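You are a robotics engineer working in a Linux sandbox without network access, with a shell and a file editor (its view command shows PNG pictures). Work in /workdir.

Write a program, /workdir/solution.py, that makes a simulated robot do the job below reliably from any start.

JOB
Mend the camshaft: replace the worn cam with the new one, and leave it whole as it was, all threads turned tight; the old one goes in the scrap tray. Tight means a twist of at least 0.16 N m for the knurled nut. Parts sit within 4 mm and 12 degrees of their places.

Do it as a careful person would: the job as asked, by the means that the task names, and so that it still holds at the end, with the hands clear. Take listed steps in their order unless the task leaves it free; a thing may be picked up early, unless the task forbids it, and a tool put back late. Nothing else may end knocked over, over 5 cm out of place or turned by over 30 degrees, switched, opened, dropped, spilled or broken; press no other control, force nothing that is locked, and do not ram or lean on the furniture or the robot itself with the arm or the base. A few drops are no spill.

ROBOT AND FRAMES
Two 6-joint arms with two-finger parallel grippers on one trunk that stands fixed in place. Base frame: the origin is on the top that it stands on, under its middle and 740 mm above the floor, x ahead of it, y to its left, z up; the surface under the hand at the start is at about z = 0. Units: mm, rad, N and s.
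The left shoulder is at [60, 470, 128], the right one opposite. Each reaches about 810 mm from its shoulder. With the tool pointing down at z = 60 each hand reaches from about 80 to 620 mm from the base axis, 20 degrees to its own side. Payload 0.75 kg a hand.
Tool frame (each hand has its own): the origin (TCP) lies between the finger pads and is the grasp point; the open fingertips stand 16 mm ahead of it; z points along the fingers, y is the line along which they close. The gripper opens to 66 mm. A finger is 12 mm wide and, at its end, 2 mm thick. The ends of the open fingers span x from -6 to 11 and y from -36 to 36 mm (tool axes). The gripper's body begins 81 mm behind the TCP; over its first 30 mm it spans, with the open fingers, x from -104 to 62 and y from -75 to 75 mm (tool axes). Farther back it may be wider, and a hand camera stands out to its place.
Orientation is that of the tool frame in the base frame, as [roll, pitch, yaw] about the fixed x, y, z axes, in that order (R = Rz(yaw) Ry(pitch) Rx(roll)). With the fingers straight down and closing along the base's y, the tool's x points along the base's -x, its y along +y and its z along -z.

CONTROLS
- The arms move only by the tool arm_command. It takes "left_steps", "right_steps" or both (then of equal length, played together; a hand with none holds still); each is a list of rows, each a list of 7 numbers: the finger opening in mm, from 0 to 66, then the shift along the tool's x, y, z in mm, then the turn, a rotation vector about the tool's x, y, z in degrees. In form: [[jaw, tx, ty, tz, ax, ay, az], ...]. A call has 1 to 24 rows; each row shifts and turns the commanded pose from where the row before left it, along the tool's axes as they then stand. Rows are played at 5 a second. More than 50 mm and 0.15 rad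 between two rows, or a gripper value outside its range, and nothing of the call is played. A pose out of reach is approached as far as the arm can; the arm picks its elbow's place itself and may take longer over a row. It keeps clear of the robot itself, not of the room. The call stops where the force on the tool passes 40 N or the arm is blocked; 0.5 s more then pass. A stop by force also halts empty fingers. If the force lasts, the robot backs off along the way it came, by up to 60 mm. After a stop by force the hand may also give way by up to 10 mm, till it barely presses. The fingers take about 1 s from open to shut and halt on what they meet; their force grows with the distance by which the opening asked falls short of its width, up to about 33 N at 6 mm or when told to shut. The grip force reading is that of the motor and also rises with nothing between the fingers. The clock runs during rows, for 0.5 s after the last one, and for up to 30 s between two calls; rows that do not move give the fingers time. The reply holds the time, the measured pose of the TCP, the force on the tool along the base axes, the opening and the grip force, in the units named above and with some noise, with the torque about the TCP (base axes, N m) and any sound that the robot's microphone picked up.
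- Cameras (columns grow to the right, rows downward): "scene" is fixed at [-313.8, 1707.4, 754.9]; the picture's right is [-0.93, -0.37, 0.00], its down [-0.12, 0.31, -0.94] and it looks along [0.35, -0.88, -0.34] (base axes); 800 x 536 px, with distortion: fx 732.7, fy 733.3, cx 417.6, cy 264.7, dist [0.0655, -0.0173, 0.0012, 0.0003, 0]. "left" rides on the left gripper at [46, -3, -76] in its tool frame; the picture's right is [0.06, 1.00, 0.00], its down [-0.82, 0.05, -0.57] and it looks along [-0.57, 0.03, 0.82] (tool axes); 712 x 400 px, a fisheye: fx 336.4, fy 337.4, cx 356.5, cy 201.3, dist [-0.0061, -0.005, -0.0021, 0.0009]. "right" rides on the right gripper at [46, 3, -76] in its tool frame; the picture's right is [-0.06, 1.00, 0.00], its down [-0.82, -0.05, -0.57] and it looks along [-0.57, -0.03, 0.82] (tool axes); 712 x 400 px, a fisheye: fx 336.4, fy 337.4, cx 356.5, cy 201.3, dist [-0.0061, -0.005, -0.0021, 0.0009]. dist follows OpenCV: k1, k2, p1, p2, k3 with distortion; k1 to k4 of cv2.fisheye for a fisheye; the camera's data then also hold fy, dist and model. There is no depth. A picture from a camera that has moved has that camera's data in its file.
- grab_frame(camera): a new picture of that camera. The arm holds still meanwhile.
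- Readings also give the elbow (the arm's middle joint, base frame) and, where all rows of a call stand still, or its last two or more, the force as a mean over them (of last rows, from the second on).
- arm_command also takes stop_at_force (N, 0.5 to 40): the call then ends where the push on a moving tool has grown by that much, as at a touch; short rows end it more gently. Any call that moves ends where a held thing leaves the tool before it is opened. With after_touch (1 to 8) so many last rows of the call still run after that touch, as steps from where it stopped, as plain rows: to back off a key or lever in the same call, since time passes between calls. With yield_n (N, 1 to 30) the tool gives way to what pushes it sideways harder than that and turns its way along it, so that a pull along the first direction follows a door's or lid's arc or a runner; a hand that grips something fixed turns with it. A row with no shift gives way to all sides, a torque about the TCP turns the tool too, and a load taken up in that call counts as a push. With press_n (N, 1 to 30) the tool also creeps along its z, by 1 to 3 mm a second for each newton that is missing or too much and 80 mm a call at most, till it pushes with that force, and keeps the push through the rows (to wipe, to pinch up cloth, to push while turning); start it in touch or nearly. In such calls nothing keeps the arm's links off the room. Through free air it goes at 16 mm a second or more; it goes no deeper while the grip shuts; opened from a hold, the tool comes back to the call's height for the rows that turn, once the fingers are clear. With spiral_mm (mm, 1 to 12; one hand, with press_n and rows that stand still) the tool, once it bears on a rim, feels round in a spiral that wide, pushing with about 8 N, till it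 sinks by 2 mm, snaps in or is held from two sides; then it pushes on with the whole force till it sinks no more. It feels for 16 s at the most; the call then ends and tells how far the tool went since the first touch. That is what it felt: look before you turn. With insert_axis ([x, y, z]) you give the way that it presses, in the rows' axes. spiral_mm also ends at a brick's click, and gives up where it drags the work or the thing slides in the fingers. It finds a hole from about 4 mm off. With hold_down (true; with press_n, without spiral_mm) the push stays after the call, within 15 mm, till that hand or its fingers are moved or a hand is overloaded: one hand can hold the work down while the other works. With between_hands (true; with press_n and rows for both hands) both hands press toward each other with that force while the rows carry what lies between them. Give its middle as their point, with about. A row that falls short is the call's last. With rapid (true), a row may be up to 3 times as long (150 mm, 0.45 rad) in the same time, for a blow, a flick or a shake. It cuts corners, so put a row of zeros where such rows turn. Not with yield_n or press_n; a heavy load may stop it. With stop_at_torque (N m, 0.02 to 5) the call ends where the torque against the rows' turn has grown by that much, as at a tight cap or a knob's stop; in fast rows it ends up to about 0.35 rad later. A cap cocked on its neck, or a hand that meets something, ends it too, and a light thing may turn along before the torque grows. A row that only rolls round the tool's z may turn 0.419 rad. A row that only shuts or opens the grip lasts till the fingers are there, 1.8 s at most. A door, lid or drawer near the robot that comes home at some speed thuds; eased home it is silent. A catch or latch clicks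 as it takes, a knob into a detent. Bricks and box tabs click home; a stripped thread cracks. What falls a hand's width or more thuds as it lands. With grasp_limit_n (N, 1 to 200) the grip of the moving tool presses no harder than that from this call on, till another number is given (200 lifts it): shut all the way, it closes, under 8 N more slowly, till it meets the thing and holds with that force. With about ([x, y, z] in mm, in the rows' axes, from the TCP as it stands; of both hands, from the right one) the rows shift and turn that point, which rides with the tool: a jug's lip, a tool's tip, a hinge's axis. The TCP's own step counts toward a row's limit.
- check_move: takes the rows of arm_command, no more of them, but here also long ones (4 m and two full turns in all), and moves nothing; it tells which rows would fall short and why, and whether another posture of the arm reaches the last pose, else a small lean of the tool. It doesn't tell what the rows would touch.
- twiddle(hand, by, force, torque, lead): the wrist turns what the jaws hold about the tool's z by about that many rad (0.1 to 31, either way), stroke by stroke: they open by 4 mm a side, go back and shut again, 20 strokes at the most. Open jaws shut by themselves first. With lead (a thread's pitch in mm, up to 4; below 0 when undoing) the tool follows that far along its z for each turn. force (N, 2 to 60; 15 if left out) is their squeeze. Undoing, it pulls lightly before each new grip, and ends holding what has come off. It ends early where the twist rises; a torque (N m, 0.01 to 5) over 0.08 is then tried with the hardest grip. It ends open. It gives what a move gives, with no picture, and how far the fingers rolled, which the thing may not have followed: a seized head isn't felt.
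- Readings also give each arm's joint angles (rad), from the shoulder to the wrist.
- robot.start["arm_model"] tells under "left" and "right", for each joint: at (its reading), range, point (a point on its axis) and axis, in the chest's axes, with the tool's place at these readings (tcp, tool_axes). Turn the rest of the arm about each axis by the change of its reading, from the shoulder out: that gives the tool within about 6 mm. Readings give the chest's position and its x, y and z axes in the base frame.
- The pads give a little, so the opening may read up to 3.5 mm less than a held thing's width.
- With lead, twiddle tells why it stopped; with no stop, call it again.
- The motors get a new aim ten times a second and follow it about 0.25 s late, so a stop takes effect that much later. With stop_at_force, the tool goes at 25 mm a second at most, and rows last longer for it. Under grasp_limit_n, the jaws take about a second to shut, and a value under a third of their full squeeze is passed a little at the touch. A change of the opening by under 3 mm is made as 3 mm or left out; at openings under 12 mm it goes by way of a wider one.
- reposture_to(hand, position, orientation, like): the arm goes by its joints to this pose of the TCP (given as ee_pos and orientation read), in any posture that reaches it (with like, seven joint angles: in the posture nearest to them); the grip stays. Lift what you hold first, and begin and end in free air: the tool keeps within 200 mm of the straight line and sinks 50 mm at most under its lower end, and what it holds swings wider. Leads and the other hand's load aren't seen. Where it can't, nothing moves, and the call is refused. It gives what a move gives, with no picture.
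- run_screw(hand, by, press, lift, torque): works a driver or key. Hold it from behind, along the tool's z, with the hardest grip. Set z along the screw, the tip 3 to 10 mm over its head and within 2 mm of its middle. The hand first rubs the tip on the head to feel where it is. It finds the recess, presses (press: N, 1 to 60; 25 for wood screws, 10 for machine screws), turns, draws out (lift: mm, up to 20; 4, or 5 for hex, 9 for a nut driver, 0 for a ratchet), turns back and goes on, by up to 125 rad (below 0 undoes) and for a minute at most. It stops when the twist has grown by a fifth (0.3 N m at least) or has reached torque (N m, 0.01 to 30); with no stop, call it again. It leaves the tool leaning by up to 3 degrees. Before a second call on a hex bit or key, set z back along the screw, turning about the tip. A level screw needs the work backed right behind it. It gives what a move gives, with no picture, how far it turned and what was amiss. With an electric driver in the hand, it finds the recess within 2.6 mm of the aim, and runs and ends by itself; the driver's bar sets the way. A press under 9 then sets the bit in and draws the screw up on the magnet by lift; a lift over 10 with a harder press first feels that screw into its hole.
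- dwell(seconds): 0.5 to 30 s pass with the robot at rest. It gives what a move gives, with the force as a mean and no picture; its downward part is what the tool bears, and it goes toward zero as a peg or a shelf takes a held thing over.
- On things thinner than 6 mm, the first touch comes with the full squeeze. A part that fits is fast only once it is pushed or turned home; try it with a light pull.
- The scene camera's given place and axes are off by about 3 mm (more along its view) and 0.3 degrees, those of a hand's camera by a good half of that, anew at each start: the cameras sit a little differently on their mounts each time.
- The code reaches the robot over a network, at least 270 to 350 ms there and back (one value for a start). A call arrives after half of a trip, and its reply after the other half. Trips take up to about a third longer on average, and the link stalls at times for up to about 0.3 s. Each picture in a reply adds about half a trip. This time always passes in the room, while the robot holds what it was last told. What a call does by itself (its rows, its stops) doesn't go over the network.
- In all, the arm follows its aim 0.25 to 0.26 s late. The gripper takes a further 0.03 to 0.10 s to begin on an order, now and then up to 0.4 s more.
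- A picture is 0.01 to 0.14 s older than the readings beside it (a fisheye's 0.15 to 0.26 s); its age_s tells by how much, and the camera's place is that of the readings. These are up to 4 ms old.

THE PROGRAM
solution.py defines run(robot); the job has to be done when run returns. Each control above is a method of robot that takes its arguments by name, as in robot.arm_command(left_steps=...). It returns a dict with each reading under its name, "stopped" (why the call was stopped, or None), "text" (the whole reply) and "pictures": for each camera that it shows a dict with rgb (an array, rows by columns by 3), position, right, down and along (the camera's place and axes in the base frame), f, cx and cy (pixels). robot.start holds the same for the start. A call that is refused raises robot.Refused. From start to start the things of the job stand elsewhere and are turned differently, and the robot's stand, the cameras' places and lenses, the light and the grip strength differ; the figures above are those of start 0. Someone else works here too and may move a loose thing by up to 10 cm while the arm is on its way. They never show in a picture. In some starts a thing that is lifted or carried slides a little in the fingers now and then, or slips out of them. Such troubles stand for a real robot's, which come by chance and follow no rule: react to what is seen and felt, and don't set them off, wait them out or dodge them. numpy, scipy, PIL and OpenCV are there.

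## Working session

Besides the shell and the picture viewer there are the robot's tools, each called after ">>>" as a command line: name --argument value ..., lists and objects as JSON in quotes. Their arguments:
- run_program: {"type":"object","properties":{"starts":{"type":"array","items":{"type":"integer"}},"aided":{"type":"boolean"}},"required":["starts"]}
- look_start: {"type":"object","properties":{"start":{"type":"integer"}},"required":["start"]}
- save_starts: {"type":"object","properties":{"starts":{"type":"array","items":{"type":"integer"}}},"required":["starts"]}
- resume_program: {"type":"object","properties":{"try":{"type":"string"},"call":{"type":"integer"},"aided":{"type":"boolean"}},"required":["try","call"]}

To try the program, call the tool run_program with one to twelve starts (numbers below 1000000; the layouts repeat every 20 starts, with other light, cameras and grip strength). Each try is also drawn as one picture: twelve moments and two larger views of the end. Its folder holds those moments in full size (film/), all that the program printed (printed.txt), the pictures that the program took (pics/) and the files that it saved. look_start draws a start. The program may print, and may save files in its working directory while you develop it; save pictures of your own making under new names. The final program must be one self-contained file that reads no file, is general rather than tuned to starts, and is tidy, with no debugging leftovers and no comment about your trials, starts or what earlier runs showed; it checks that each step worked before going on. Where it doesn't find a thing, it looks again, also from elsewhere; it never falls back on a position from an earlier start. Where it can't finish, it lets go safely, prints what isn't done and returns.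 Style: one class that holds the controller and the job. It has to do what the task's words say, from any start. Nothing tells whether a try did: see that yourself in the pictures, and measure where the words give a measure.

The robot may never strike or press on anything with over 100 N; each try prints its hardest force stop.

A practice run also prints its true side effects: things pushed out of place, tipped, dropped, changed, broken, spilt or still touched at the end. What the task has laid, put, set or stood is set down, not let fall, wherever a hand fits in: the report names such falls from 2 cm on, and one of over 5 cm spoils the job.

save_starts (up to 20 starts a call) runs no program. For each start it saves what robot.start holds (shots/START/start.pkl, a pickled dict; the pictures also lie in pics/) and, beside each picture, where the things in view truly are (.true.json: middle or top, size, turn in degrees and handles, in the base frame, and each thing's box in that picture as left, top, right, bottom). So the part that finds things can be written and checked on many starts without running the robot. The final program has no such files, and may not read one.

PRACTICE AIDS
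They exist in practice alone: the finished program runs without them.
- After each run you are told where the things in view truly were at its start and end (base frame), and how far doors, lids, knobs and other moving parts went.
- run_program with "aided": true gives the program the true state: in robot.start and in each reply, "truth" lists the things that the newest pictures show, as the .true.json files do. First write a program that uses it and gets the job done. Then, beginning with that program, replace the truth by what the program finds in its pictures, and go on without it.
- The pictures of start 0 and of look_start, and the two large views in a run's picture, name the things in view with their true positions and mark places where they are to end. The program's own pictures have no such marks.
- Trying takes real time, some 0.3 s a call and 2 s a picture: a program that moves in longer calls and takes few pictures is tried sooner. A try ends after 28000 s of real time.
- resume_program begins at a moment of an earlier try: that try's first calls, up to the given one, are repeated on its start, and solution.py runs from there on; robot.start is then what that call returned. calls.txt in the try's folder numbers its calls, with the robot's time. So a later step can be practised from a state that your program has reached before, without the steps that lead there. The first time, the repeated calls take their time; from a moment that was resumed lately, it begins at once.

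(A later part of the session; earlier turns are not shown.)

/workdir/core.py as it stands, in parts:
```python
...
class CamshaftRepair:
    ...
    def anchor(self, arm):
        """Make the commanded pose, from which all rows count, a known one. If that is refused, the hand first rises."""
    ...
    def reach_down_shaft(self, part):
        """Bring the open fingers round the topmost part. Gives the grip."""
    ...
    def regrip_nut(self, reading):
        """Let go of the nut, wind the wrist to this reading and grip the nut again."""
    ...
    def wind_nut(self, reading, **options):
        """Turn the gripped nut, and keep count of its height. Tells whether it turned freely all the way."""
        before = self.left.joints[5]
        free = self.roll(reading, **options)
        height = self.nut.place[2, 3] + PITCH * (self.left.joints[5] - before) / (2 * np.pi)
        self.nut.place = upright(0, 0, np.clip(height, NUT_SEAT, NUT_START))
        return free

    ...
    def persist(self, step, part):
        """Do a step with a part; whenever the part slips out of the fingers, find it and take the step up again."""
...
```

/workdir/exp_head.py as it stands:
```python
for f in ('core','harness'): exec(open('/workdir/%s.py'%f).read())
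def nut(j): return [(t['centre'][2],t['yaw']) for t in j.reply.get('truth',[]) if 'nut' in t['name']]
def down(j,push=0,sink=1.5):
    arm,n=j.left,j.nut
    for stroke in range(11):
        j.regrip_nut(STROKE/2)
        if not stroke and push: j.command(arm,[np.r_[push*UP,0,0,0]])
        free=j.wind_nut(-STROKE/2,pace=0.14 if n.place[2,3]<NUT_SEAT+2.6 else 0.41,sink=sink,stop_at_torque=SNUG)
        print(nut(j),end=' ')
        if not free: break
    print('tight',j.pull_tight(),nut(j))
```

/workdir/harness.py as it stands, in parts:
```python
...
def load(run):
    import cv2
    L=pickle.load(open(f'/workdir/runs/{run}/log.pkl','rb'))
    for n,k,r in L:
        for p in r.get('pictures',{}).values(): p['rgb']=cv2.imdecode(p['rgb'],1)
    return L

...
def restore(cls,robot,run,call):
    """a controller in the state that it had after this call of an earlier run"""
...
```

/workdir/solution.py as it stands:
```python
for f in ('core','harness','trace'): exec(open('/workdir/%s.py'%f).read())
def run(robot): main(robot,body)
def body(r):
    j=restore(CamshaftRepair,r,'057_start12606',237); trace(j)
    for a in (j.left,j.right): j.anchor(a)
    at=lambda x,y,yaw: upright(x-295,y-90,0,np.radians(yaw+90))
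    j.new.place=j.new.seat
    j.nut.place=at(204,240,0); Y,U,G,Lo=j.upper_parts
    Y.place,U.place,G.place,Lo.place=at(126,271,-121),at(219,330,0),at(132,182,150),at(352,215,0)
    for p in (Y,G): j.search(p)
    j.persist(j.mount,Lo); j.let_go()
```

>>> resume_program --try "056_start12606" --call 257 --aided true

```text
start 12606: the program ran to its end; ended at 594 s after 54 calls; force stops 0; side effects: none; picture: runs/061_start12606/film.png
truly, at the start (base frame, mm): blue cam middle [291.0, 90.0, 65.0], turned -90.0 degrees; cam spacer middle [295.0, 90.0, 76.0], turned -90.0 degrees; white cam middle [297.0, 93.0, 86.0], turned 150.0 degrees; cam spacer middle [295.0, 90.0, 97.0], turned -90.0 degrees; new cam middle [156.0, -110.0, 6.0], turned -67.0 degrees; cam spacer middle [295.0, 90.0, 117.0], turned -90.0 degrees; green cam middle [293.0, 93.0, 128.0], turned -150.0 degrees; cam spacer middle [295.0, 90.0, 138.0], turned -90.0 degrees; yellow cam middle [293.0, 87.0, 149.0], turned -30.0 degrees; knurled nut middle [295.0, 90.0, 165.0], turned -90.0 degrees; worn cam middle [297.0, 87.0, 107.0], turned 30.0 degrees; scrap tray top [456.0, -100.0, 4.0], turned -77.0 degrees; cam switch housing middle [307.0, 90.0, 85.0], turned -90.0 degrees; scrap tray middle [456.0, -100.0, 18.0], turned -77.0 degrees; timing chart middle [457.0, 429.0, 133.0], turned -76.0 degrees
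truly, at the end (base frame, mm): blue cam middle [291.0, 90.0, 65.0], turned -90.0 degrees; cam spacer middle [295.0, 90.0, 76.0], turned -90.0 degrees; white cam middle [297.0, 93.0, 86.0], turned 150.0 degrees; cam spacer middle [295.0, 90.0, 97.0], turned -90.0 degrees; new cam middle [297.0, 87.0, 107.0], turned 31.0 degrees; cam spacer middle [295.0, 90.0, 118.0], turned 140.0 degrees; green cam middle [132.0, 182.0, 6.0], turned 150.0 degrees; cam spacer middle [219.0, 330.0, 5.0], turned -151.0 degrees; yellow cam middle [126.0, 271.0, 6.0], turned -121.0 degrees; knurled nut middle [204.0, 240.0, 9.0], turned -174.0 degrees; worn cam middle [461.0, -100.0, 10.0], turned 101.0 degrees; scrap tray top [456.0, -100.0, 4.0], turned -77.0 degrees; timing chart middle [457.0, 429.0, 133.0], turned -76.0 degrees
```

```bash
cd /workdir && grep -n "choose_grip\|slide" runs/061_start12606/out.txt | head -5 | cut -c1-170; cp core.py solution.py; cp core.py old/solution_062.py
```

```text
9:#7     choose_grip left lower spacer arr ->  left tilt 0 True
15:#11     choose_grip left lower spacer arr ->  left tilt -51 False
22:#18       slide left (54 130 30.3 -56) 40 -> True [ 0.7  1.2 -0.2][-0.4  0.2  0. ] F[2 0 2]
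23:#19       slide left (54 130 12.3 -56) 50 -> True [-4.9  1.1 -1.8][-0.1 -0.9 -0.2] F[ 1  0 -1]
25:#23       slide left (54 130 52.3 -56) -> True [-0.7  1.8 -0.7][-0.5 -0.1  0.1] F[ 1  2 -6]
```

>>> run_program --starts '[13010,13111,13212,13313,13414,13515,13616,13717,13818,13919,14006,14109]'

```text
start 13010: the program ran to its end; ended at 832 s after 433 calls; force stops 0; side effects: none; picture: runs/062_start13010/film.png
truly, at the start (base frame, mm): blue cam middle [241.0, 90.0, 65.0], turned -90.0 degrees; cam spacer middle [245.0, 90.0, 76.0], turned -90.0 degrees; white cam middle [247.0, 93.0, 86.0], turned 150.0 degrees; cam spacer middle [245.0, 90.0, 97.0], turned -90.0 degrees; new cam middle [386.0, -98.0, 6.0], turned 2.0 degrees; cam spacer middle [245.0, 90.0, 117.0], turned -90.0 degrees; green cam middle [243.0, 93.0, 128.0], turned -150.0 degrees; cam spacer middle [245.0, 90.0, 138.0], turned -90.0 degrees; yellow cam middle [243.0, 87.0, 149.0], turned -30.0 degrees; knurled nut middle [245.0, 90.0, 165.0], turned -90.0 degrees; worn cam middle [247.0, 87.0, 107.0], turned 30.0 degrees; scrap tray top [417.0, -235.0, 4.0], turned -60.0 degrees; cam switch housing middle [257.0, 90.0, 85.0], turned -90.0 degrees; scrap tray middle [417.0, -235.0, 18.0], turned -60.0 degrees; timing chart middle [415.0, 418.0, 133.0], turned -101.0 degrees
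truly, at the end (base frame, mm): blue cam middle [241.0, 90.0, 65.0], turned -90.0 degrees; cam spacer middle [245.0, 90.0, 76.0], turned -90.0 degrees; white cam middle [247.0, 93.0, 86.0], turned 150.0 degrees; cam spacer middle [245.0, 90.0, 97.0], turned -90.0 degrees; new cam middle [247.0, 87.0, 107.0], turned 31.0 degrees; cam spacer middle [245.0, 90.0, 118.0], turned -91.0 degrees; green cam middle [243.0, 93.0, 128.0], turned -150.0 degrees; cam spacer middle [245.0, 90.0, 139.0], turned -66.0 degrees; yellow cam middle [243.0, 86.0, 149.0], turned -31.0 degrees; knurled nut middle [245.0, 90.0, 163.0], turned -158.0 degrees; worn cam middle [420.0, -231.0, 10.0], turned 121.0 degrees; scrap tray top [417.0, -235.0, 4.0], turned -60.0 degrees; timing chart middle [415.0, 418.0, 133.0], turned -101.0 degrees; scrap tray middle [417.0, -235.0, 18.0], turned -60.0 degrees

start 13111: the program ran to its end; ended at 803 s after 418 calls; force stops 0; side effects: none; picture: runs/062_start13111/film.png
truly, at the start (base frame, mm): blue cam middle [241.0, 90.0, 65.0], turned -90.0 degrees; cam spacer middle [245.0, 90.0, 76.0], turned -90.0 degrees; white cam middle [247.0, 93.0, 86.0], turned 150.0 degrees; cam spacer middle [245.0, 90.0, 97.0], turned -90.0 degrees; new cam middle [155.0, -82.0, 6.0], turned -75.0 degrees; cam spacer middle [245.0, 90.0, 117.0], turned -90.0 degrees; green cam middle [243.0, 93.0, 128.0], turned -150.0 degrees; cam spacer middle [245.0, 90.0, 138.0], turned -90.0 degrees; yellow cam middle [243.0, 87.0, 149.0], turned -30.0 degrees; knurled nut middle [245.0, 90.0, 165.0], turned -90.0 degrees; worn cam middle [247.0, 87.0, 107.0], turned 30.0 degrees; scrap tray top [423.0, -234.0, 4.0], turned -125.0 degrees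; cam switch housing middle [257.0, 90.0, 85.0], turned -90.0 degrees; scrap tray middle [423.0, -234.0, 18.0], turned -125.0 degrees; timing chart middle [484.0, 448.0, 133.0], turned -87.0 degrees
truly, at the end (base frame, mm): blue cam middle [241.0, 90.0, 65.0], turned -90.0 degrees; white cam middle [247.0, 94.0, 86.0], turned 150.0 degrees; new cam middle [247.0, 87.0, 107.0], turned 31.0 degrees; green cam middle [243.0, 93.0, 128.0], turned -150.0 degrees; yellow cam middle [243.0, 86.0, 149.0], turned -31.0 degrees; knurled nut middle [245.0, 90.0, 163.0], turned 177.0 degrees; worn cam middle [420.0, -230.0, 10.0], turned -158.0 degrees; scrap tray top [423.0, -234.0, 4.0], turned -125.0 degrees; timing chart middle [484.0, 448.0, 133.0], turned -87.0 degrees; scrap tray middle [423.0, -234.0, 18.0], turned -125.0 degrees

start 13212: the program ran to its end; ended at 724 s after 387 calls; force stops 0; side effects: none; picture: runs/062_start13212/film.png
truly, at the start (base frame, mm): blue cam middle [191.0, 90.0, 65.0], turned -90.0 degrees; cam spacer middle [195.0, 90.0, 76.0], turned -90.0 degrees; white cam middle [197.0, 93.0, 86.0], turned 150.0 degrees; cam spacer middle [195.0, 90.0, 97.0], turned -90.0 degrees; new cam middle [149.0, -64.0, 6.0], turned -11.0 degrees; cam spacer middle [195.0, 90.0, 117.0], turned -90.0 degrees; green cam middle [193.0, 93.0, 128.0], turned -150.0 degrees; cam spacer middle [195.0, 90.0, 138.0], turned -90.0 degrees; yellow cam middle [193.0, 87.0, 149.0], turned -30.0 degrees; knurled nut middle [195.0, 90.0, 165.0], turned -90.0 degrees; worn cam middle [197.0, 87.0, 107.0], turned 30.0 degrees; scrap tray top [211.0, -242.0, 4.0], turned -78.0 degrees; cam switch housing middle [207.0, 90.0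, 85.0], turned -90.0 degrees; timing chart middle [462.0, 318.0, 133.0], turned -87.0 degrees; scrap tray middle [211.0, -242.0, 18.0], turned -78.0 degrees
truly, at the end (base frame, mm): blue cam middle [191.0, 90.0, 65.0], turned -90.0 degrees; cam spacer middle [195.0, 90.0, 76.0], turned -90.0 degrees; white cam middle [197.0, 93.0, 86.0], turned 150.0 degrees; cam spacer middle [195.0, 90.0, 97.0], turned -90.0 degrees; new cam middle [197.0, 86.0, 107.0], turned 31.0 degrees; cam spacer middle [195.0, 90.0, 117.0], turned -98.0 degrees; green cam middle [193.0, 93.0, 128.0], turned -150.0 degrees; cam spacer middle [195.0, 90.0, 138.0], turned -89.0 degrees; yellow cam middle [193.0, 86.0, 149.0], turned -30.0 degrees; knurled nut middle [195.0, 90.0, 165.0], turned -103.0 degrees; worn cam middle [215.0, -238.0, 10.0], turned 127.0 degrees; scrap tray top [211.0, -242.0, 4.0], turned -78.0 degrees; timing chart middle [462.0, 318.0, 133.0], turned -87.0 degrees; scrap tray middle [211.0, -242.0, 18.0], turned -78.0 degrees

start 13313: the program ran to its end; ended at 807 s after 455 calls; force stops 0; side effects: none; picture: runs/062_start13313/film.png
truly, at the start (base frame, mm): blue cam middle [341.0, 40.0, 65.0], turned -90.0 degrees; white cam middle [347.0, 44.0, 86.0], turned 150.0 degrees; new cam middle [369.0, -116.0, 6.0], turned 146.0 degrees; green cam middle [343.0, 44.0, 128.0], turned -150.0 degrees; yellow cam middle [343.0, 37.0, 149.0], turned -30.0 degrees; knurled nut middle [345.0, 40.0, 165.0], turned -90.0 degrees; worn cam middle [347.0, 37.0, 107.0], turned 30.0 degrees; scrap tray top [174.0, -131.0, 4.0], turned -126.0 degrees; cam switch housing middle [357.0, 40.0, 85.0], turned -90.0 degrees; scrap tray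 middle [174.0, -131.0, 18.0], turned -126.0 degrees
truly, at the end (base frame, mm): blue cam middle [341.0, 40.0, 65.0], turned -90.0 degrees; cam spacer middle [345.0, 40.0, 76.0], turned -90.0 degrees; white cam middle [347.0, 44.0, 86.0], turned 150.0 degrees; cam spacer middle [345.0, 40.0, 97.0], turned -90.0 degrees; new cam middle [347.0, 37.0, 107.0], turned 31.0 degrees; cam spacer middle [344.0, 40.0, 118.0], turned -90.0 degrees; green cam middle [343.0, 43.0, 128.0], turned -150.0 degrees; yellow cam middle [343.0, 36.0, 149.0], turned -31.0 degrees; knurled nut middle [345.0, 40.0, 163.0], turned 176.0 degrees; worn cam middle [172.0, -129.0, 10.0], turned -158.0 degrees; scrap tray top [174.0, -131.0, 4.0], turned -126.0 degrees

start 13414: the program ran to its end; ended at 818 s after 422 calls; force stops 0; side effects: none; picture: runs/062_start13414/film.png
truly, at the start (base frame, mm): blue cam middle [141.0, 40.0, 65.0], turned -90.0 degrees; cam spacer middle [145.0, 40.0, 76.0], turned -90.0 degrees; white cam middle [147.0, 44.0, 86.0], turned 150.0 degrees; cam spacer middle [145.0, 40.0, 97.0], turned -90.0 degrees; new cam middle [4.0, -112.0, 6.0], turned -58.0 degrees; cam spacer middle [145.0, 40.0, 117.0], turned -90.0 degrees; green cam middle [143.0, 44.0, 128.0], turned -150.0 degrees; cam spacer middle [145.0, 40.0, 138.0], turned -90.0 degrees; yellow cam middle [143.0, 37.0, 149.0], turned -30.0 degrees; knurled nut middle [145.0, 40.0, 165.0], turned -90.0 degrees; worn cam middle [147.0, 37.0, 107.0], turned 30.0 degrees; scrap tray top [257.0, -194.0, 4.0], turned -90.0 degrees; cam switch housing middle [157.0, 40.0, 85.0], turned -90.0 degrees; scrap tray middle [257.0, -194.0, 18.0], turned -90.0 degrees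; timing chart middle [370.0, 328.0, 133.0], turned -94.0 degrees
truly, at the end (base frame, mm): blue cam middle [141.0, 40.0, 65.0], turned -90.0 degrees; cam spacer middle [145.0, 40.0, 76.0], turned -90.0 degrees; white cam middle [147.0, 44.0, 86.0], turned 150.0 degrees; cam spacer middle [145.0, 40.0, 97.0], turned -90.0 degrees; new cam middle [147.0, 36.0, 107.0], turned 31.0 degrees; cam spacer middle [145.0, 40.0, 117.0], turned -90.0 degrees; green cam middle [143.0, 44.0, 128.0], turned -150.0 degrees; cam spacer middle [145.0, 41.0, 138.0], turned -99.0 degrees; yellow cam middle [143.0, 36.0, 149.0], turned -31.0 degrees; knurled nut middle [145.0, 40.0, 165.0], turned -106.0 degrees; worn cam middle [264.0, -192.0, 10.0], turned 92.0 degrees; scrap tray top [257.0, -194.0, 4.0], turned -90.0 degrees; timing chart middle [370.0, 328.0, 133.0], turned -94.0 degrees; scrap tray middle [257.0, -194.0, 18.0], turned -90.0 degrees

start 13515: the program ran to its end; ended at 762 s after 398 calls; force stops 0; side effects: none; picture: runs/062_start13515/film.png
truly, at the start (base frame, mm): blue cam middle [291.0, 90.0, 65.0], turned -90.0 degrees; cam spacer middle [295.0, 90.0, 76.0], turned -90.0 degrees; white cam middle [297.0, 94.0, 86.0], turned 150.0 degrees; cam spacer middle [295.0, 90.0, 97.0], turned -90.0 degrees; new cam middle [152.0, 2.0, 6.0], turned 76.0 degrees; cam spacer middle [295.0, 90.0, 117.0], turned -90.0 degrees; green cam middle [293.0, 94.0, 128.0], turned -150.0 degrees; cam spacer middle [295.0, 90.0, 138.0], turned -90.0 degrees; yellow cam middle [293.0, 87.0, 149.0], turned -30.0 degrees; knurled nut middle [295.0, 90.0, 165.0], turned -90.0 degrees; worn cam middle [297.0, 87.0, 107.0], turned 30.0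 degrees; scrap tray top [435.0, -153.0, 4.0], turned -77.0 degrees; cam switch housing middle [307.0, 90.0, 85.0], turned -90.0 degrees; scrap tray middle [435.0, -153.0, 18.0], turned -77.0 degrees; timing chart middle [538.0, 328.0, 133.0], turned -91.0 degrees
truly, at the end (base frame, mm): blue cam middle [291.0, 91.0, 65.0], turned -90.0 degrees; cam spacer middle [295.0, 91.0, 76.0], turned -90.0 degrees; white cam middle [297.0, 94.0, 86.0], turned 150.0 degrees; cam spacer middle [295.0, 91.0, 97.0], turned -90.0 degrees; new cam middle [297.0, 87.0, 107.0], turned 31.0 degrees; cam spacer middle [295.0, 91.0, 118.0], turned -90.0 degrees; green cam middle [293.0, 94.0, 128.0], turned -150.0 degrees; cam spacer middle [294.0, 91.0, 139.0], turned -91.0 degrees; yellow cam middle [292.0, 87.0, 149.0], turned -31.0 degrees; knurled nut middle [295.0, 91.0, 163.0], turned -166.0 degrees; worn cam middle [439.0, -153.0, 10.0], turned 100.0 degrees; timing chart middle [538.0, 328.0, 133.0], turned -91.0 degrees

start 13616: the program ran to its end; ended at 756 s after 407 calls; force stops 0; side effects: none; picture: runs/062_start13616/film.png
truly, at the start (base frame, mm): blue cam middle [291.0, 90.0, 65.0], turned -90.0 degrees; cam spacer middle [295.0, 90.0, 76.0], turned -90.0 degrees; white cam middle [297.0, 94.0, 86.0], turned 150.0 degrees; cam spacer middle [295.0, 90.0, 97.0], turned -90.0 degrees; new cam middle [116.0, -27.0, 6.0], turned -81.0 degrees; green cam middle [293.0, 94.0, 128.0], turned -150.0 degrees; cam spacer middle [295.0, 90.0, 138.0], turned -90.0 degrees; yellow cam middle [293.0, 87.0, 149.0], turned -30.0 degrees; knurled nut middle [295.0, 90.0, 165.0], turned -90.0 degrees; worn cam middle [297.0, 87.0, 107.0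], turned 30.0 degrees; scrap tray top [353.0, -261.0, 4.0], turned -123.0 degrees; cam switch housing middle [307.0, 90.0, 85.0], turned -90.0 degrees; scrap tray middle [353.0, -261.0, 18.0], turned -123.0 degrees; timing chart middle [478.0, 442.0, 133.0], turned -74.0 degrees
truly, at the end (base frame, mm): blue cam middle [291.0, 90.0, 65.0], turned -90.0 degrees; cam spacer middle [295.0, 90.0, 76.0], turned -90.0 degrees; white cam middle [297.0, 94.0, 86.0], turned 150.0 degrees; cam spacer middle [295.0, 90.0, 97.0], turned -90.0 degrees; new cam middle [297.0, 87.0, 107.0], turned 31.0 degrees; cam spacer middle [294.0, 90.0, 117.0], turned -97.0 degrees; green cam middle [293.0, 94.0, 128.0], turned -150.0 degrees; cam spacer middle [294.0, 90.0, 138.0], turned -95.0 degrees; yellow cam middle [293.0, 87.0, 149.0], turned -30.0 degrees; knurled nut middle [295.0, 90.0, 165.0], turned -125.0 degrees; worn cam middle [357.0, -263.0, 10.0], turned 51.0 degrees; scrap tray top [353.0, -261.0, 4.0], turned -123.0 degrees; timing chart middle [478.0, 442.0, 133.0], turned -74.0 degrees; scrap tray middle [353.0, -261.0, 18.0], turned -123.0 degrees

start 13717: the program ran to its end; ended at 777 s after 402 calls; force stops 0; side effects: none; picture: runs/062_start13717/film.png
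truly, at the start (base frame, mm): blue cam middle [291.0, 90.0, 65.0], turned -90.0 degrees; cam spacer middle [295.0, 90.0, 76.0], turned -90.0 degrees; white cam middle [297.0, 94.0, 86.0], turned 150.0 degrees; cam spacer middle [295.0, 90.0, 97.0], turned -90.0 degrees; new cam middle [115.0, -99.0, 6.0], turned 1.0 degrees; cam spacer middle [295.0, 90.0, 117.0], turned -90.0 degrees; green cam middle [293.0, 94.0, 128.0], turned -150.0 degrees; cam spacer middle [295.0, 90.0, 138.0], turned -90.0 degrees; yellow cam middle [293.0, 87.0, 149.0], turned -30.0 degrees; knurled nut middle [295.0, 90.0, 165.0], turned -90.0 degrees; worn cam middle [297.0, 87.0, 107.0], turned 30.0 degrees; scrap tray top [401.0, -219.0, 4.0], turned -70.0 degrees; cam switch housing middle [307.0, 90.0, 85.0], turned -90.0 degrees; scrap tray middle [401.0, -219.0, 18.0], turned -70.0 degrees
truly, at the end (base frame, mm): blue cam middle [291.0, 90.0, 65.0], turned -90.0 degrees; cam spacer middle [295.0, 90.0, 76.0], turned -90.0 degrees; white cam middle [297.0, 94.0, 86.0], turned 150.0 degrees; cam spacer middle [295.0, 90.0, 97.0], turned -90.0 degrees; new cam middle [297.0, 87.0, 107.0], turned 31.0 degrees; cam spacer middle [294.0, 91.0, 118.0], turned -90.0 degrees; green cam middle [292.0, 94.0, 128.0], turned -150.0 degrees; cam spacer middle [294.0, 90.0, 139.0], turned -90.0 degrees; yellow cam middle [293.0, 87.0, 149.0], turned -31.0 degrees; knurled nut middle [295.0, 90.0, 163.0], turned -168.0 degrees; worn cam middle [408.0, -219.0, 10.0], turned 111.0 degrees; scrap tray top [401.0, -219.0, 4.0], turned -70.0 degrees; timing chart middle [527.0, 428.0, 133.0], turned -83.0 degrees; scrap tray middle [401.0, -219.0, 18.0], turned -70.0 degrees

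start 13818: the program ran to its end; ended at 846 s after 424 calls; force stops 0; side effects: none; picture: runs/062_start13818/film.png
truly, at the start (base frame, mm): blue cam middle [191.0, 90.0, 65.0], turned -90.0 degrees; white cam middle [197.0, 93.0, 86.0], turned 150.0 degrees; new cam middle [319.0, -61.0, 6.0], turned 25.0 degrees; green cam middle [193.0, 93.0, 128.0], turned -150.0 degrees; yellow cam middle [193.0, 87.0, 149.0], turned -30.0 degrees; knurled nut middle [195.0, 90.0, 165.0], turned -90.0 degrees; worn cam middle [197.0, 87.0, 107.0], turned 30.0 degrees; scrap tray top [117.0, -141.0, 4.0], turned -89.0 degrees; cam switch housing middle [207.0, 90.0, 85.0], turned -90.0 degrees; timing chart middle [403.0, 458.0, 133.0], turned -81.0 degrees
truly, at the end (base frame, mm): blue cam middle [191.0, 90.0, 65.0], turned -90.0 degrees; white cam middle [197.0, 94.0, 86.0], turned 150.0 degrees; new cam middle [197.0, 87.0, 107.0], turned 31.0 degrees; green cam middle [193.0, 93.0, 128.0], turned -150.0 degrees; yellow cam middle [193.0, 87.0, 149.0], turned -31.0 degrees; knurled nut middle [195.0, 90.0, 163.0], turned -177.0 degrees; worn cam middle [120.0, -140.0, 10.0], turned 91.0 degrees; scrap tray top [117.0, -141.0, 4.0], turned -89.0 degrees; timing chart middle [403.0, 458.0, 133.0], turned -81.0 degrees

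start 13919: the program ran to its end; ended at 759 s after 390 calls; force stops 0; side effects: none; picture: runs/062_start13919/film.png
truly, at the start (base frame, mm): blue cam middle [191.0, 90.0, 65.0], turned -90.0 degrees; cam spacer middle [195.0, 90.0, 76.0], turned -90.0 degrees; white cam middle [197.0, 93.0, 86.0], turned 150.0 degrees; cam spacer middle [195.0, 90.0, 97.0], turned -90.0 degrees; new cam middle [237.0, -65.0, 6.0], turned -168.0 degrees; cam spacer middle [195.0, 90.0, 117.0], turned -90.0 degrees; green cam middle [193.0, 93.0, 128.0], turned -150.0 degrees; yellow cam middle [193.0, 87.0, 149.0], turned -30.0 degrees; knurled nut middle [195.0, 90.0, 165.0], turned -90.0 degrees; worn cam middle [197.0, 87.0, 107.0], turned 30.0 degrees; scrap tray top [145.0, -209.0, 4.0], turned -114.0 degrees; cam switch housing middle [207.0, 90.0, 85.0], turned -90.0 degrees; timing chart middle [351.0, 431.0, 133.0], turned -79.0 degrees; scrap tray middle [145.0, -209.0, 18.0], turned -114.0 degrees
truly, at the end (base frame, mm): blue cam middle [191.0, 90.0, 65.0], turned -90.0 degrees; cam spacer middle [195.0, 90.0, 76.0], turned -90.0 degrees; white cam middle [197.0, 94.0, 86.0], turned 150.0 degrees; cam spacer middle [195.0, 90.0, 97.0], turned -90.0 degrees; new cam middle [197.0, 87.0, 107.0], turned 30.0 degrees; cam spacer middle [194.0, 90.0, 117.0], turned -90.0 degrees; green cam middle [193.0, 94.0, 128.0], turned -150.0 degrees; yellow cam middle [193.0, 87.0, 149.0], turned -30.0 degrees; knurled nut middle [195.0, 90.0, 165.0], turned -122.0 degrees; worn cam middle [143.0, -210.0, 10.0], turned -148.0 degrees; scrap tray top [145.0, -209.0, 4.0], turned -114.0 degrees; timing chart middle [351.0, 431.0, 133.0], turned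 -79.0 degrees; scrap tray middle [145.0, -209.0, 18.0], turned -114.0 degrees

start 14006: the program ran to its end; ended at 823 s after 444 calls; force stops 0; side effects: none; picture: runs/062_start14006/film.png
truly, at the start (base frame, mm): blue cam middle [291.0, 90.0, 65.0], turned -90.0 degrees; white cam middle [297.0, 93.0, 86.0], turned 150.0 degrees; new cam middle [156.0, -110.0, 6.0], turned -67.0 degrees; green cam middle [293.0, 93.0, 128.0], turned -150.0 degrees; cam spacer middle [295.0, 90.0, 138.0], turned -90.0 degrees; yellow cam middle [293.0, 87.0, 149.0], turned -30.0 degrees; knurled nut middle [295.0, 90.0, 165.0], turned -90.0 degrees; worn cam middle [297.0, 87.0, 107.0], turned 30.0 degrees; scrap tray top [456.0, -100.0, 4.0], turned -77.0 degrees; cam switch housing middle [307.0, 90.0, 85.0], turned -90.0 degrees; scrap tray middle [456.0, -100.0, 18.0], turned -77.0 degrees; timing chart middle [457.0, 429.0, 133.0], turned -76.0 degrees
truly, at the end (base frame, mm): blue cam middle [291.0, 90.0, 65.0], turned -90.0 degrees; cam spacer middle [295.0, 90.0, 76.0], turned -90.0 degrees; white cam middle [297.0, 93.0, 86.0], turned 150.0 degrees; new cam middle [297.0, 87.0, 107.0], turned 31.0 degrees; green cam middle [293.0, 94.0, 128.0], turned -150.0 degrees; cam spacer middle [295.0, 90.0, 139.0], turned -126.0 degrees; yellow cam middle [293.0, 87.0, 149.0], turned -31.0 degrees; knurled nut middle [295.0, 90.0, 163.0], turned -175.0 degrees; worn cam middle [459.0, -99.0, 10.0], turned 131.0 degrees; scrap tray top [456.0, -100.0, 4.0], turned -77.0 degrees; timing chart middle [457.0, 429.0, 133.0], turned -76.0 degrees

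start 14109: the program ran to its end; ended at 820 s after 427 calls; force stops 0; side effects: none; picture: runs/062_start14109/film.png
truly, at the start (base frame, mm): blue cam middle [291.0, 90.0, 65.0], turned -90.0 degrees; cam spacer middle [295.0, 90.0, 76.0], turned -90.0 degrees; white cam middle [297.0, 94.0, 86.0], turned 150.0 degrees; cam spacer middle [295.0, 90.0, 97.0], turned -90.0 degrees; new cam middle [95.0, -140.0, 6.0], turned 40.0 degrees; cam spacer middle [295.0, 90.0, 117.0], turned -90.0 degrees; green cam middle [293.0, 94.0, 128.0], turned -150.0 degrees; cam spacer middle [295.0, 90.0, 138.0], turned -90.0 degrees; yellow cam middle [293.0, 87.0, 149.0], turned -30.0 degrees; knurled nut middle [295.0, 90.0, 165.0], turned -90.0 degrees; worn cam middle [297.0, 87.0, 107.0], turned 30.0 degrees; scrap tray top [349.0, -173.0, 4.0], turned -79.0 degrees; cam switch housing middle [307.0, 90.0, 85.0], turned -90.0 degrees; scrap tray middle [349.0, -173.0, 18.0], turned -79.0 degrees; timing chart middle [497.0, 413.0, 133.0], turned -93.0 degrees
truly, at the end (base frame, mm): blue cam middle [291.0, 90.0, 65.0], turned -90.0 degrees; cam spacer middle [295.0, 90.0, 76.0], turned -90.0 degrees; white cam middle [297.0, 94.0, 86.0], turned 150.0 degrees; cam spacer middle [295.0, 90.0, 97.0], turned -90.0 degrees; new cam middle [297.0, 87.0, 107.0], turned 31.0 degrees; cam spacer middle [294.0, 91.0, 118.0], turned -90.0 degrees; green cam middle [293.0, 94.0, 128.0], turned -150.0 degrees; cam spacer middle [295.0, 91.0, 139.0], turned -90.0 degrees; yellow cam middle [293.0, 87.0, 149.0], turned -31.0 degrees; knurled nut middle [295.0, 90.0, 163.0], turned -169.0 degrees; worn cam middle [355.0, -172.0, 10.0], turned 102.0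 degrees; scrap tray top [349.0, -173.0, 4.0], turned -79.0 degrees; timing chart middle [497.0, 413.0, 133.0], turned -93.0 degrees
```

```bash
cd /workdir && python3 - <<'E'
import pickle,glob
n=h=0
for d in sorted(glob.glob('runs/0[345]*/log.pkl')):
    L=pickle.load(open(d,'rb'))
    if L[0][2].get('time')!=0: continue
    n+=1
    h+=any(any(t.get('centre',[0]*3)[2]==139 for t in r.get('truth',[]) if 'spacer' in t['name']) for _,_,r in L[:70])
print(h,'of',n)
E
grep -n " park yellow" runs/057_start12606/out.txt | head -2; cat > exp_body.py <<'E'
def sp(j): return [int(t['centre'][2]) for t in j.reply.get('truth',[]) if 'spacer' in t['name'] and t['centre'][2]>100][-1:]
def run(robot):
    j=restore(CamshaftRepair,robot,RUN,CALL); arm,n=j.left,j.nut
    j.anchor(arm); j.persist(j.fasten,n); print('first',nut(j),sp(j)); j.reach_down_shaft(n)
    for k in range(7):
        for k in range(2):
            j.regrip_nut(-STROKE/2); j.wind_nut(STROKE/2); print(nut(j)[0][0],sp(j),end=' ')
        print('|',end=' ')
        for stroke in range(5):
            j.regrip_nut(STROKE/2)
            free=j.wind_nut(-STROKE/2,pace=0.14,sink=1.5,stop_at_torque=SNUG)
            print(nut(j)[0][0],sp(j),end=' ')
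            if not free: break
        print()
E
C=$(grep -m1 " park yellow" runs/057_start12606/out.txt | sed 's/^#\([0-9]*\).*/\1/'); C=$((C-1)); echo $C; (cat exp_head.py; echo "RUN,CALL='057_start12606',$C"; cat exp_body.py) > solution.py
```

```text
0 of 123
58:#87 180s park yellow cam
86
```

>>> resume_program --try "057_start12606" --call 86 --aided true

```text
start 12606: the program ran to its end; ended at 738 s after 261 calls; force stops 0; side effects: cs nut is still touched; picture: runs/063_start12606/film.png
truly, at the start (base frame, mm): blue cam middle [291.0, 90.0, 65.0], turned -90.0 degrees; cam spacer middle [295.0, 90.0, 76.0], turned -90.0 degrees; white cam middle [297.0, 93.0, 86.0], turned 150.0 degrees; cam spacer middle [295.0, 90.0, 97.0], turned -90.0 degrees; new cam middle [156.0, -110.0, 6.0], turned -67.0 degrees; cam spacer middle [295.0, 90.0, 117.0], turned -90.0 degrees; green cam middle [293.0, 93.0, 128.0], turned -150.0 degrees; cam spacer middle [295.0, 90.0, 138.0], turned -90.0 degrees; yellow cam middle [293.0, 87.0, 149.0], turned -30.0 degrees; knurled nut middle [295.0, 90.0, 165.0], turned -90.0 degrees; worn cam middle [297.0, 87.0, 107.0], turned 30.0 degrees; scrap tray top [456.0, -100.0, 4.0], turned -77.0 degrees; cam switch housing middle [307.0, 90.0, 85.0], turned -90.0 degrees; scrap tray middle [456.0, -100.0, 18.0], turned -77.0 degrees; timing chart middle [457.0, 429.0, 133.0], turned -76.0 degrees
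truly, at the end (base frame, mm): blue cam middle [291.0, 90.0, 65.0], turned -90.0 degrees; cam spacer middle [295.0, 90.0, 76.0], turned -90.0 degrees; white cam middle [297.0, 94.0, 86.0], turned 150.0 degrees; cam spacer middle [295.0, 90.0, 97.0], turned -90.0 degrees; new cam middle [156.0, -110.0, 6.0], turned -67.0 degrees; cam spacer middle [295.0, 90.0, 117.0], turned -90.0 degrees; green cam middle [293.0, 94.0, 128.0], turned -150.0 degrees; cam spacer middle [295.0, 90.0, 138.0], turned -90.0 degrees; yellow cam middle [293.0, 87.0, 149.0], turned -30.0 degrees; knurled nut middle [295.0, 90.0, 165.0], turned -101.0 degrees; worn cam middle [297.0, 87.0, 107.0], turned 30.0 degrees; scrap tray top [456.0, -100.0, 4.0], turned -77.0 degrees; cam switch housing middle [307.0, 90.0, 85.0], turned -90.0 degrees; scrap tray middle [456.0, -100.0, 18.0], turned -77.0 degrees; timing chart middle [457.0, 429.0, 133.0], turned -76.0 degrees
first [(165.0, -103.0)] [138]
166.0 [138] 167.0 [138] | 166.0 [138] 165.0 [138] 
166.0 [138] 167.0 [138] | 166.0 [138] 165.0 [138] 
166.0 [138] 167.0 [138] | 166.0 [138] 165.0 [138] 
166.0 [138] 167.0 [138] | 166.0 [138] 165.0 [138] 
166.0 [138] 167.0 [138] | 166.0 [138] 165.0 [138] 
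166.0 [138] 167.0 [138] | 166.0 [138] 165.0 [138] 
166.0 [138] 167.0 [138] | 166.0 [138] 165.0 [138]
```

```bash
cd /workdir && cp core.py solution.py && cmp solution.py runs/062_start13010/solution.py && echo same; for d in runs/062_*; do echo $d $(grep -c reposture $d/calls.txt) $(wc -c < $d/printed.txt); done
```

```text
same
runs/062_start13010 5 0
runs/062_start13111 3 0
runs/062_start13212 4 0
runs/062_start13313 3 0
runs/062_start13414 3 0
runs/062_start13515 3 0
runs/062_start13616 3 0
runs/062_start13717 3 0
runs/062_start13818 3 0
runs/062_start13919 3 0
runs/062_start14006 3 0
runs/062_start14109 4 0
```

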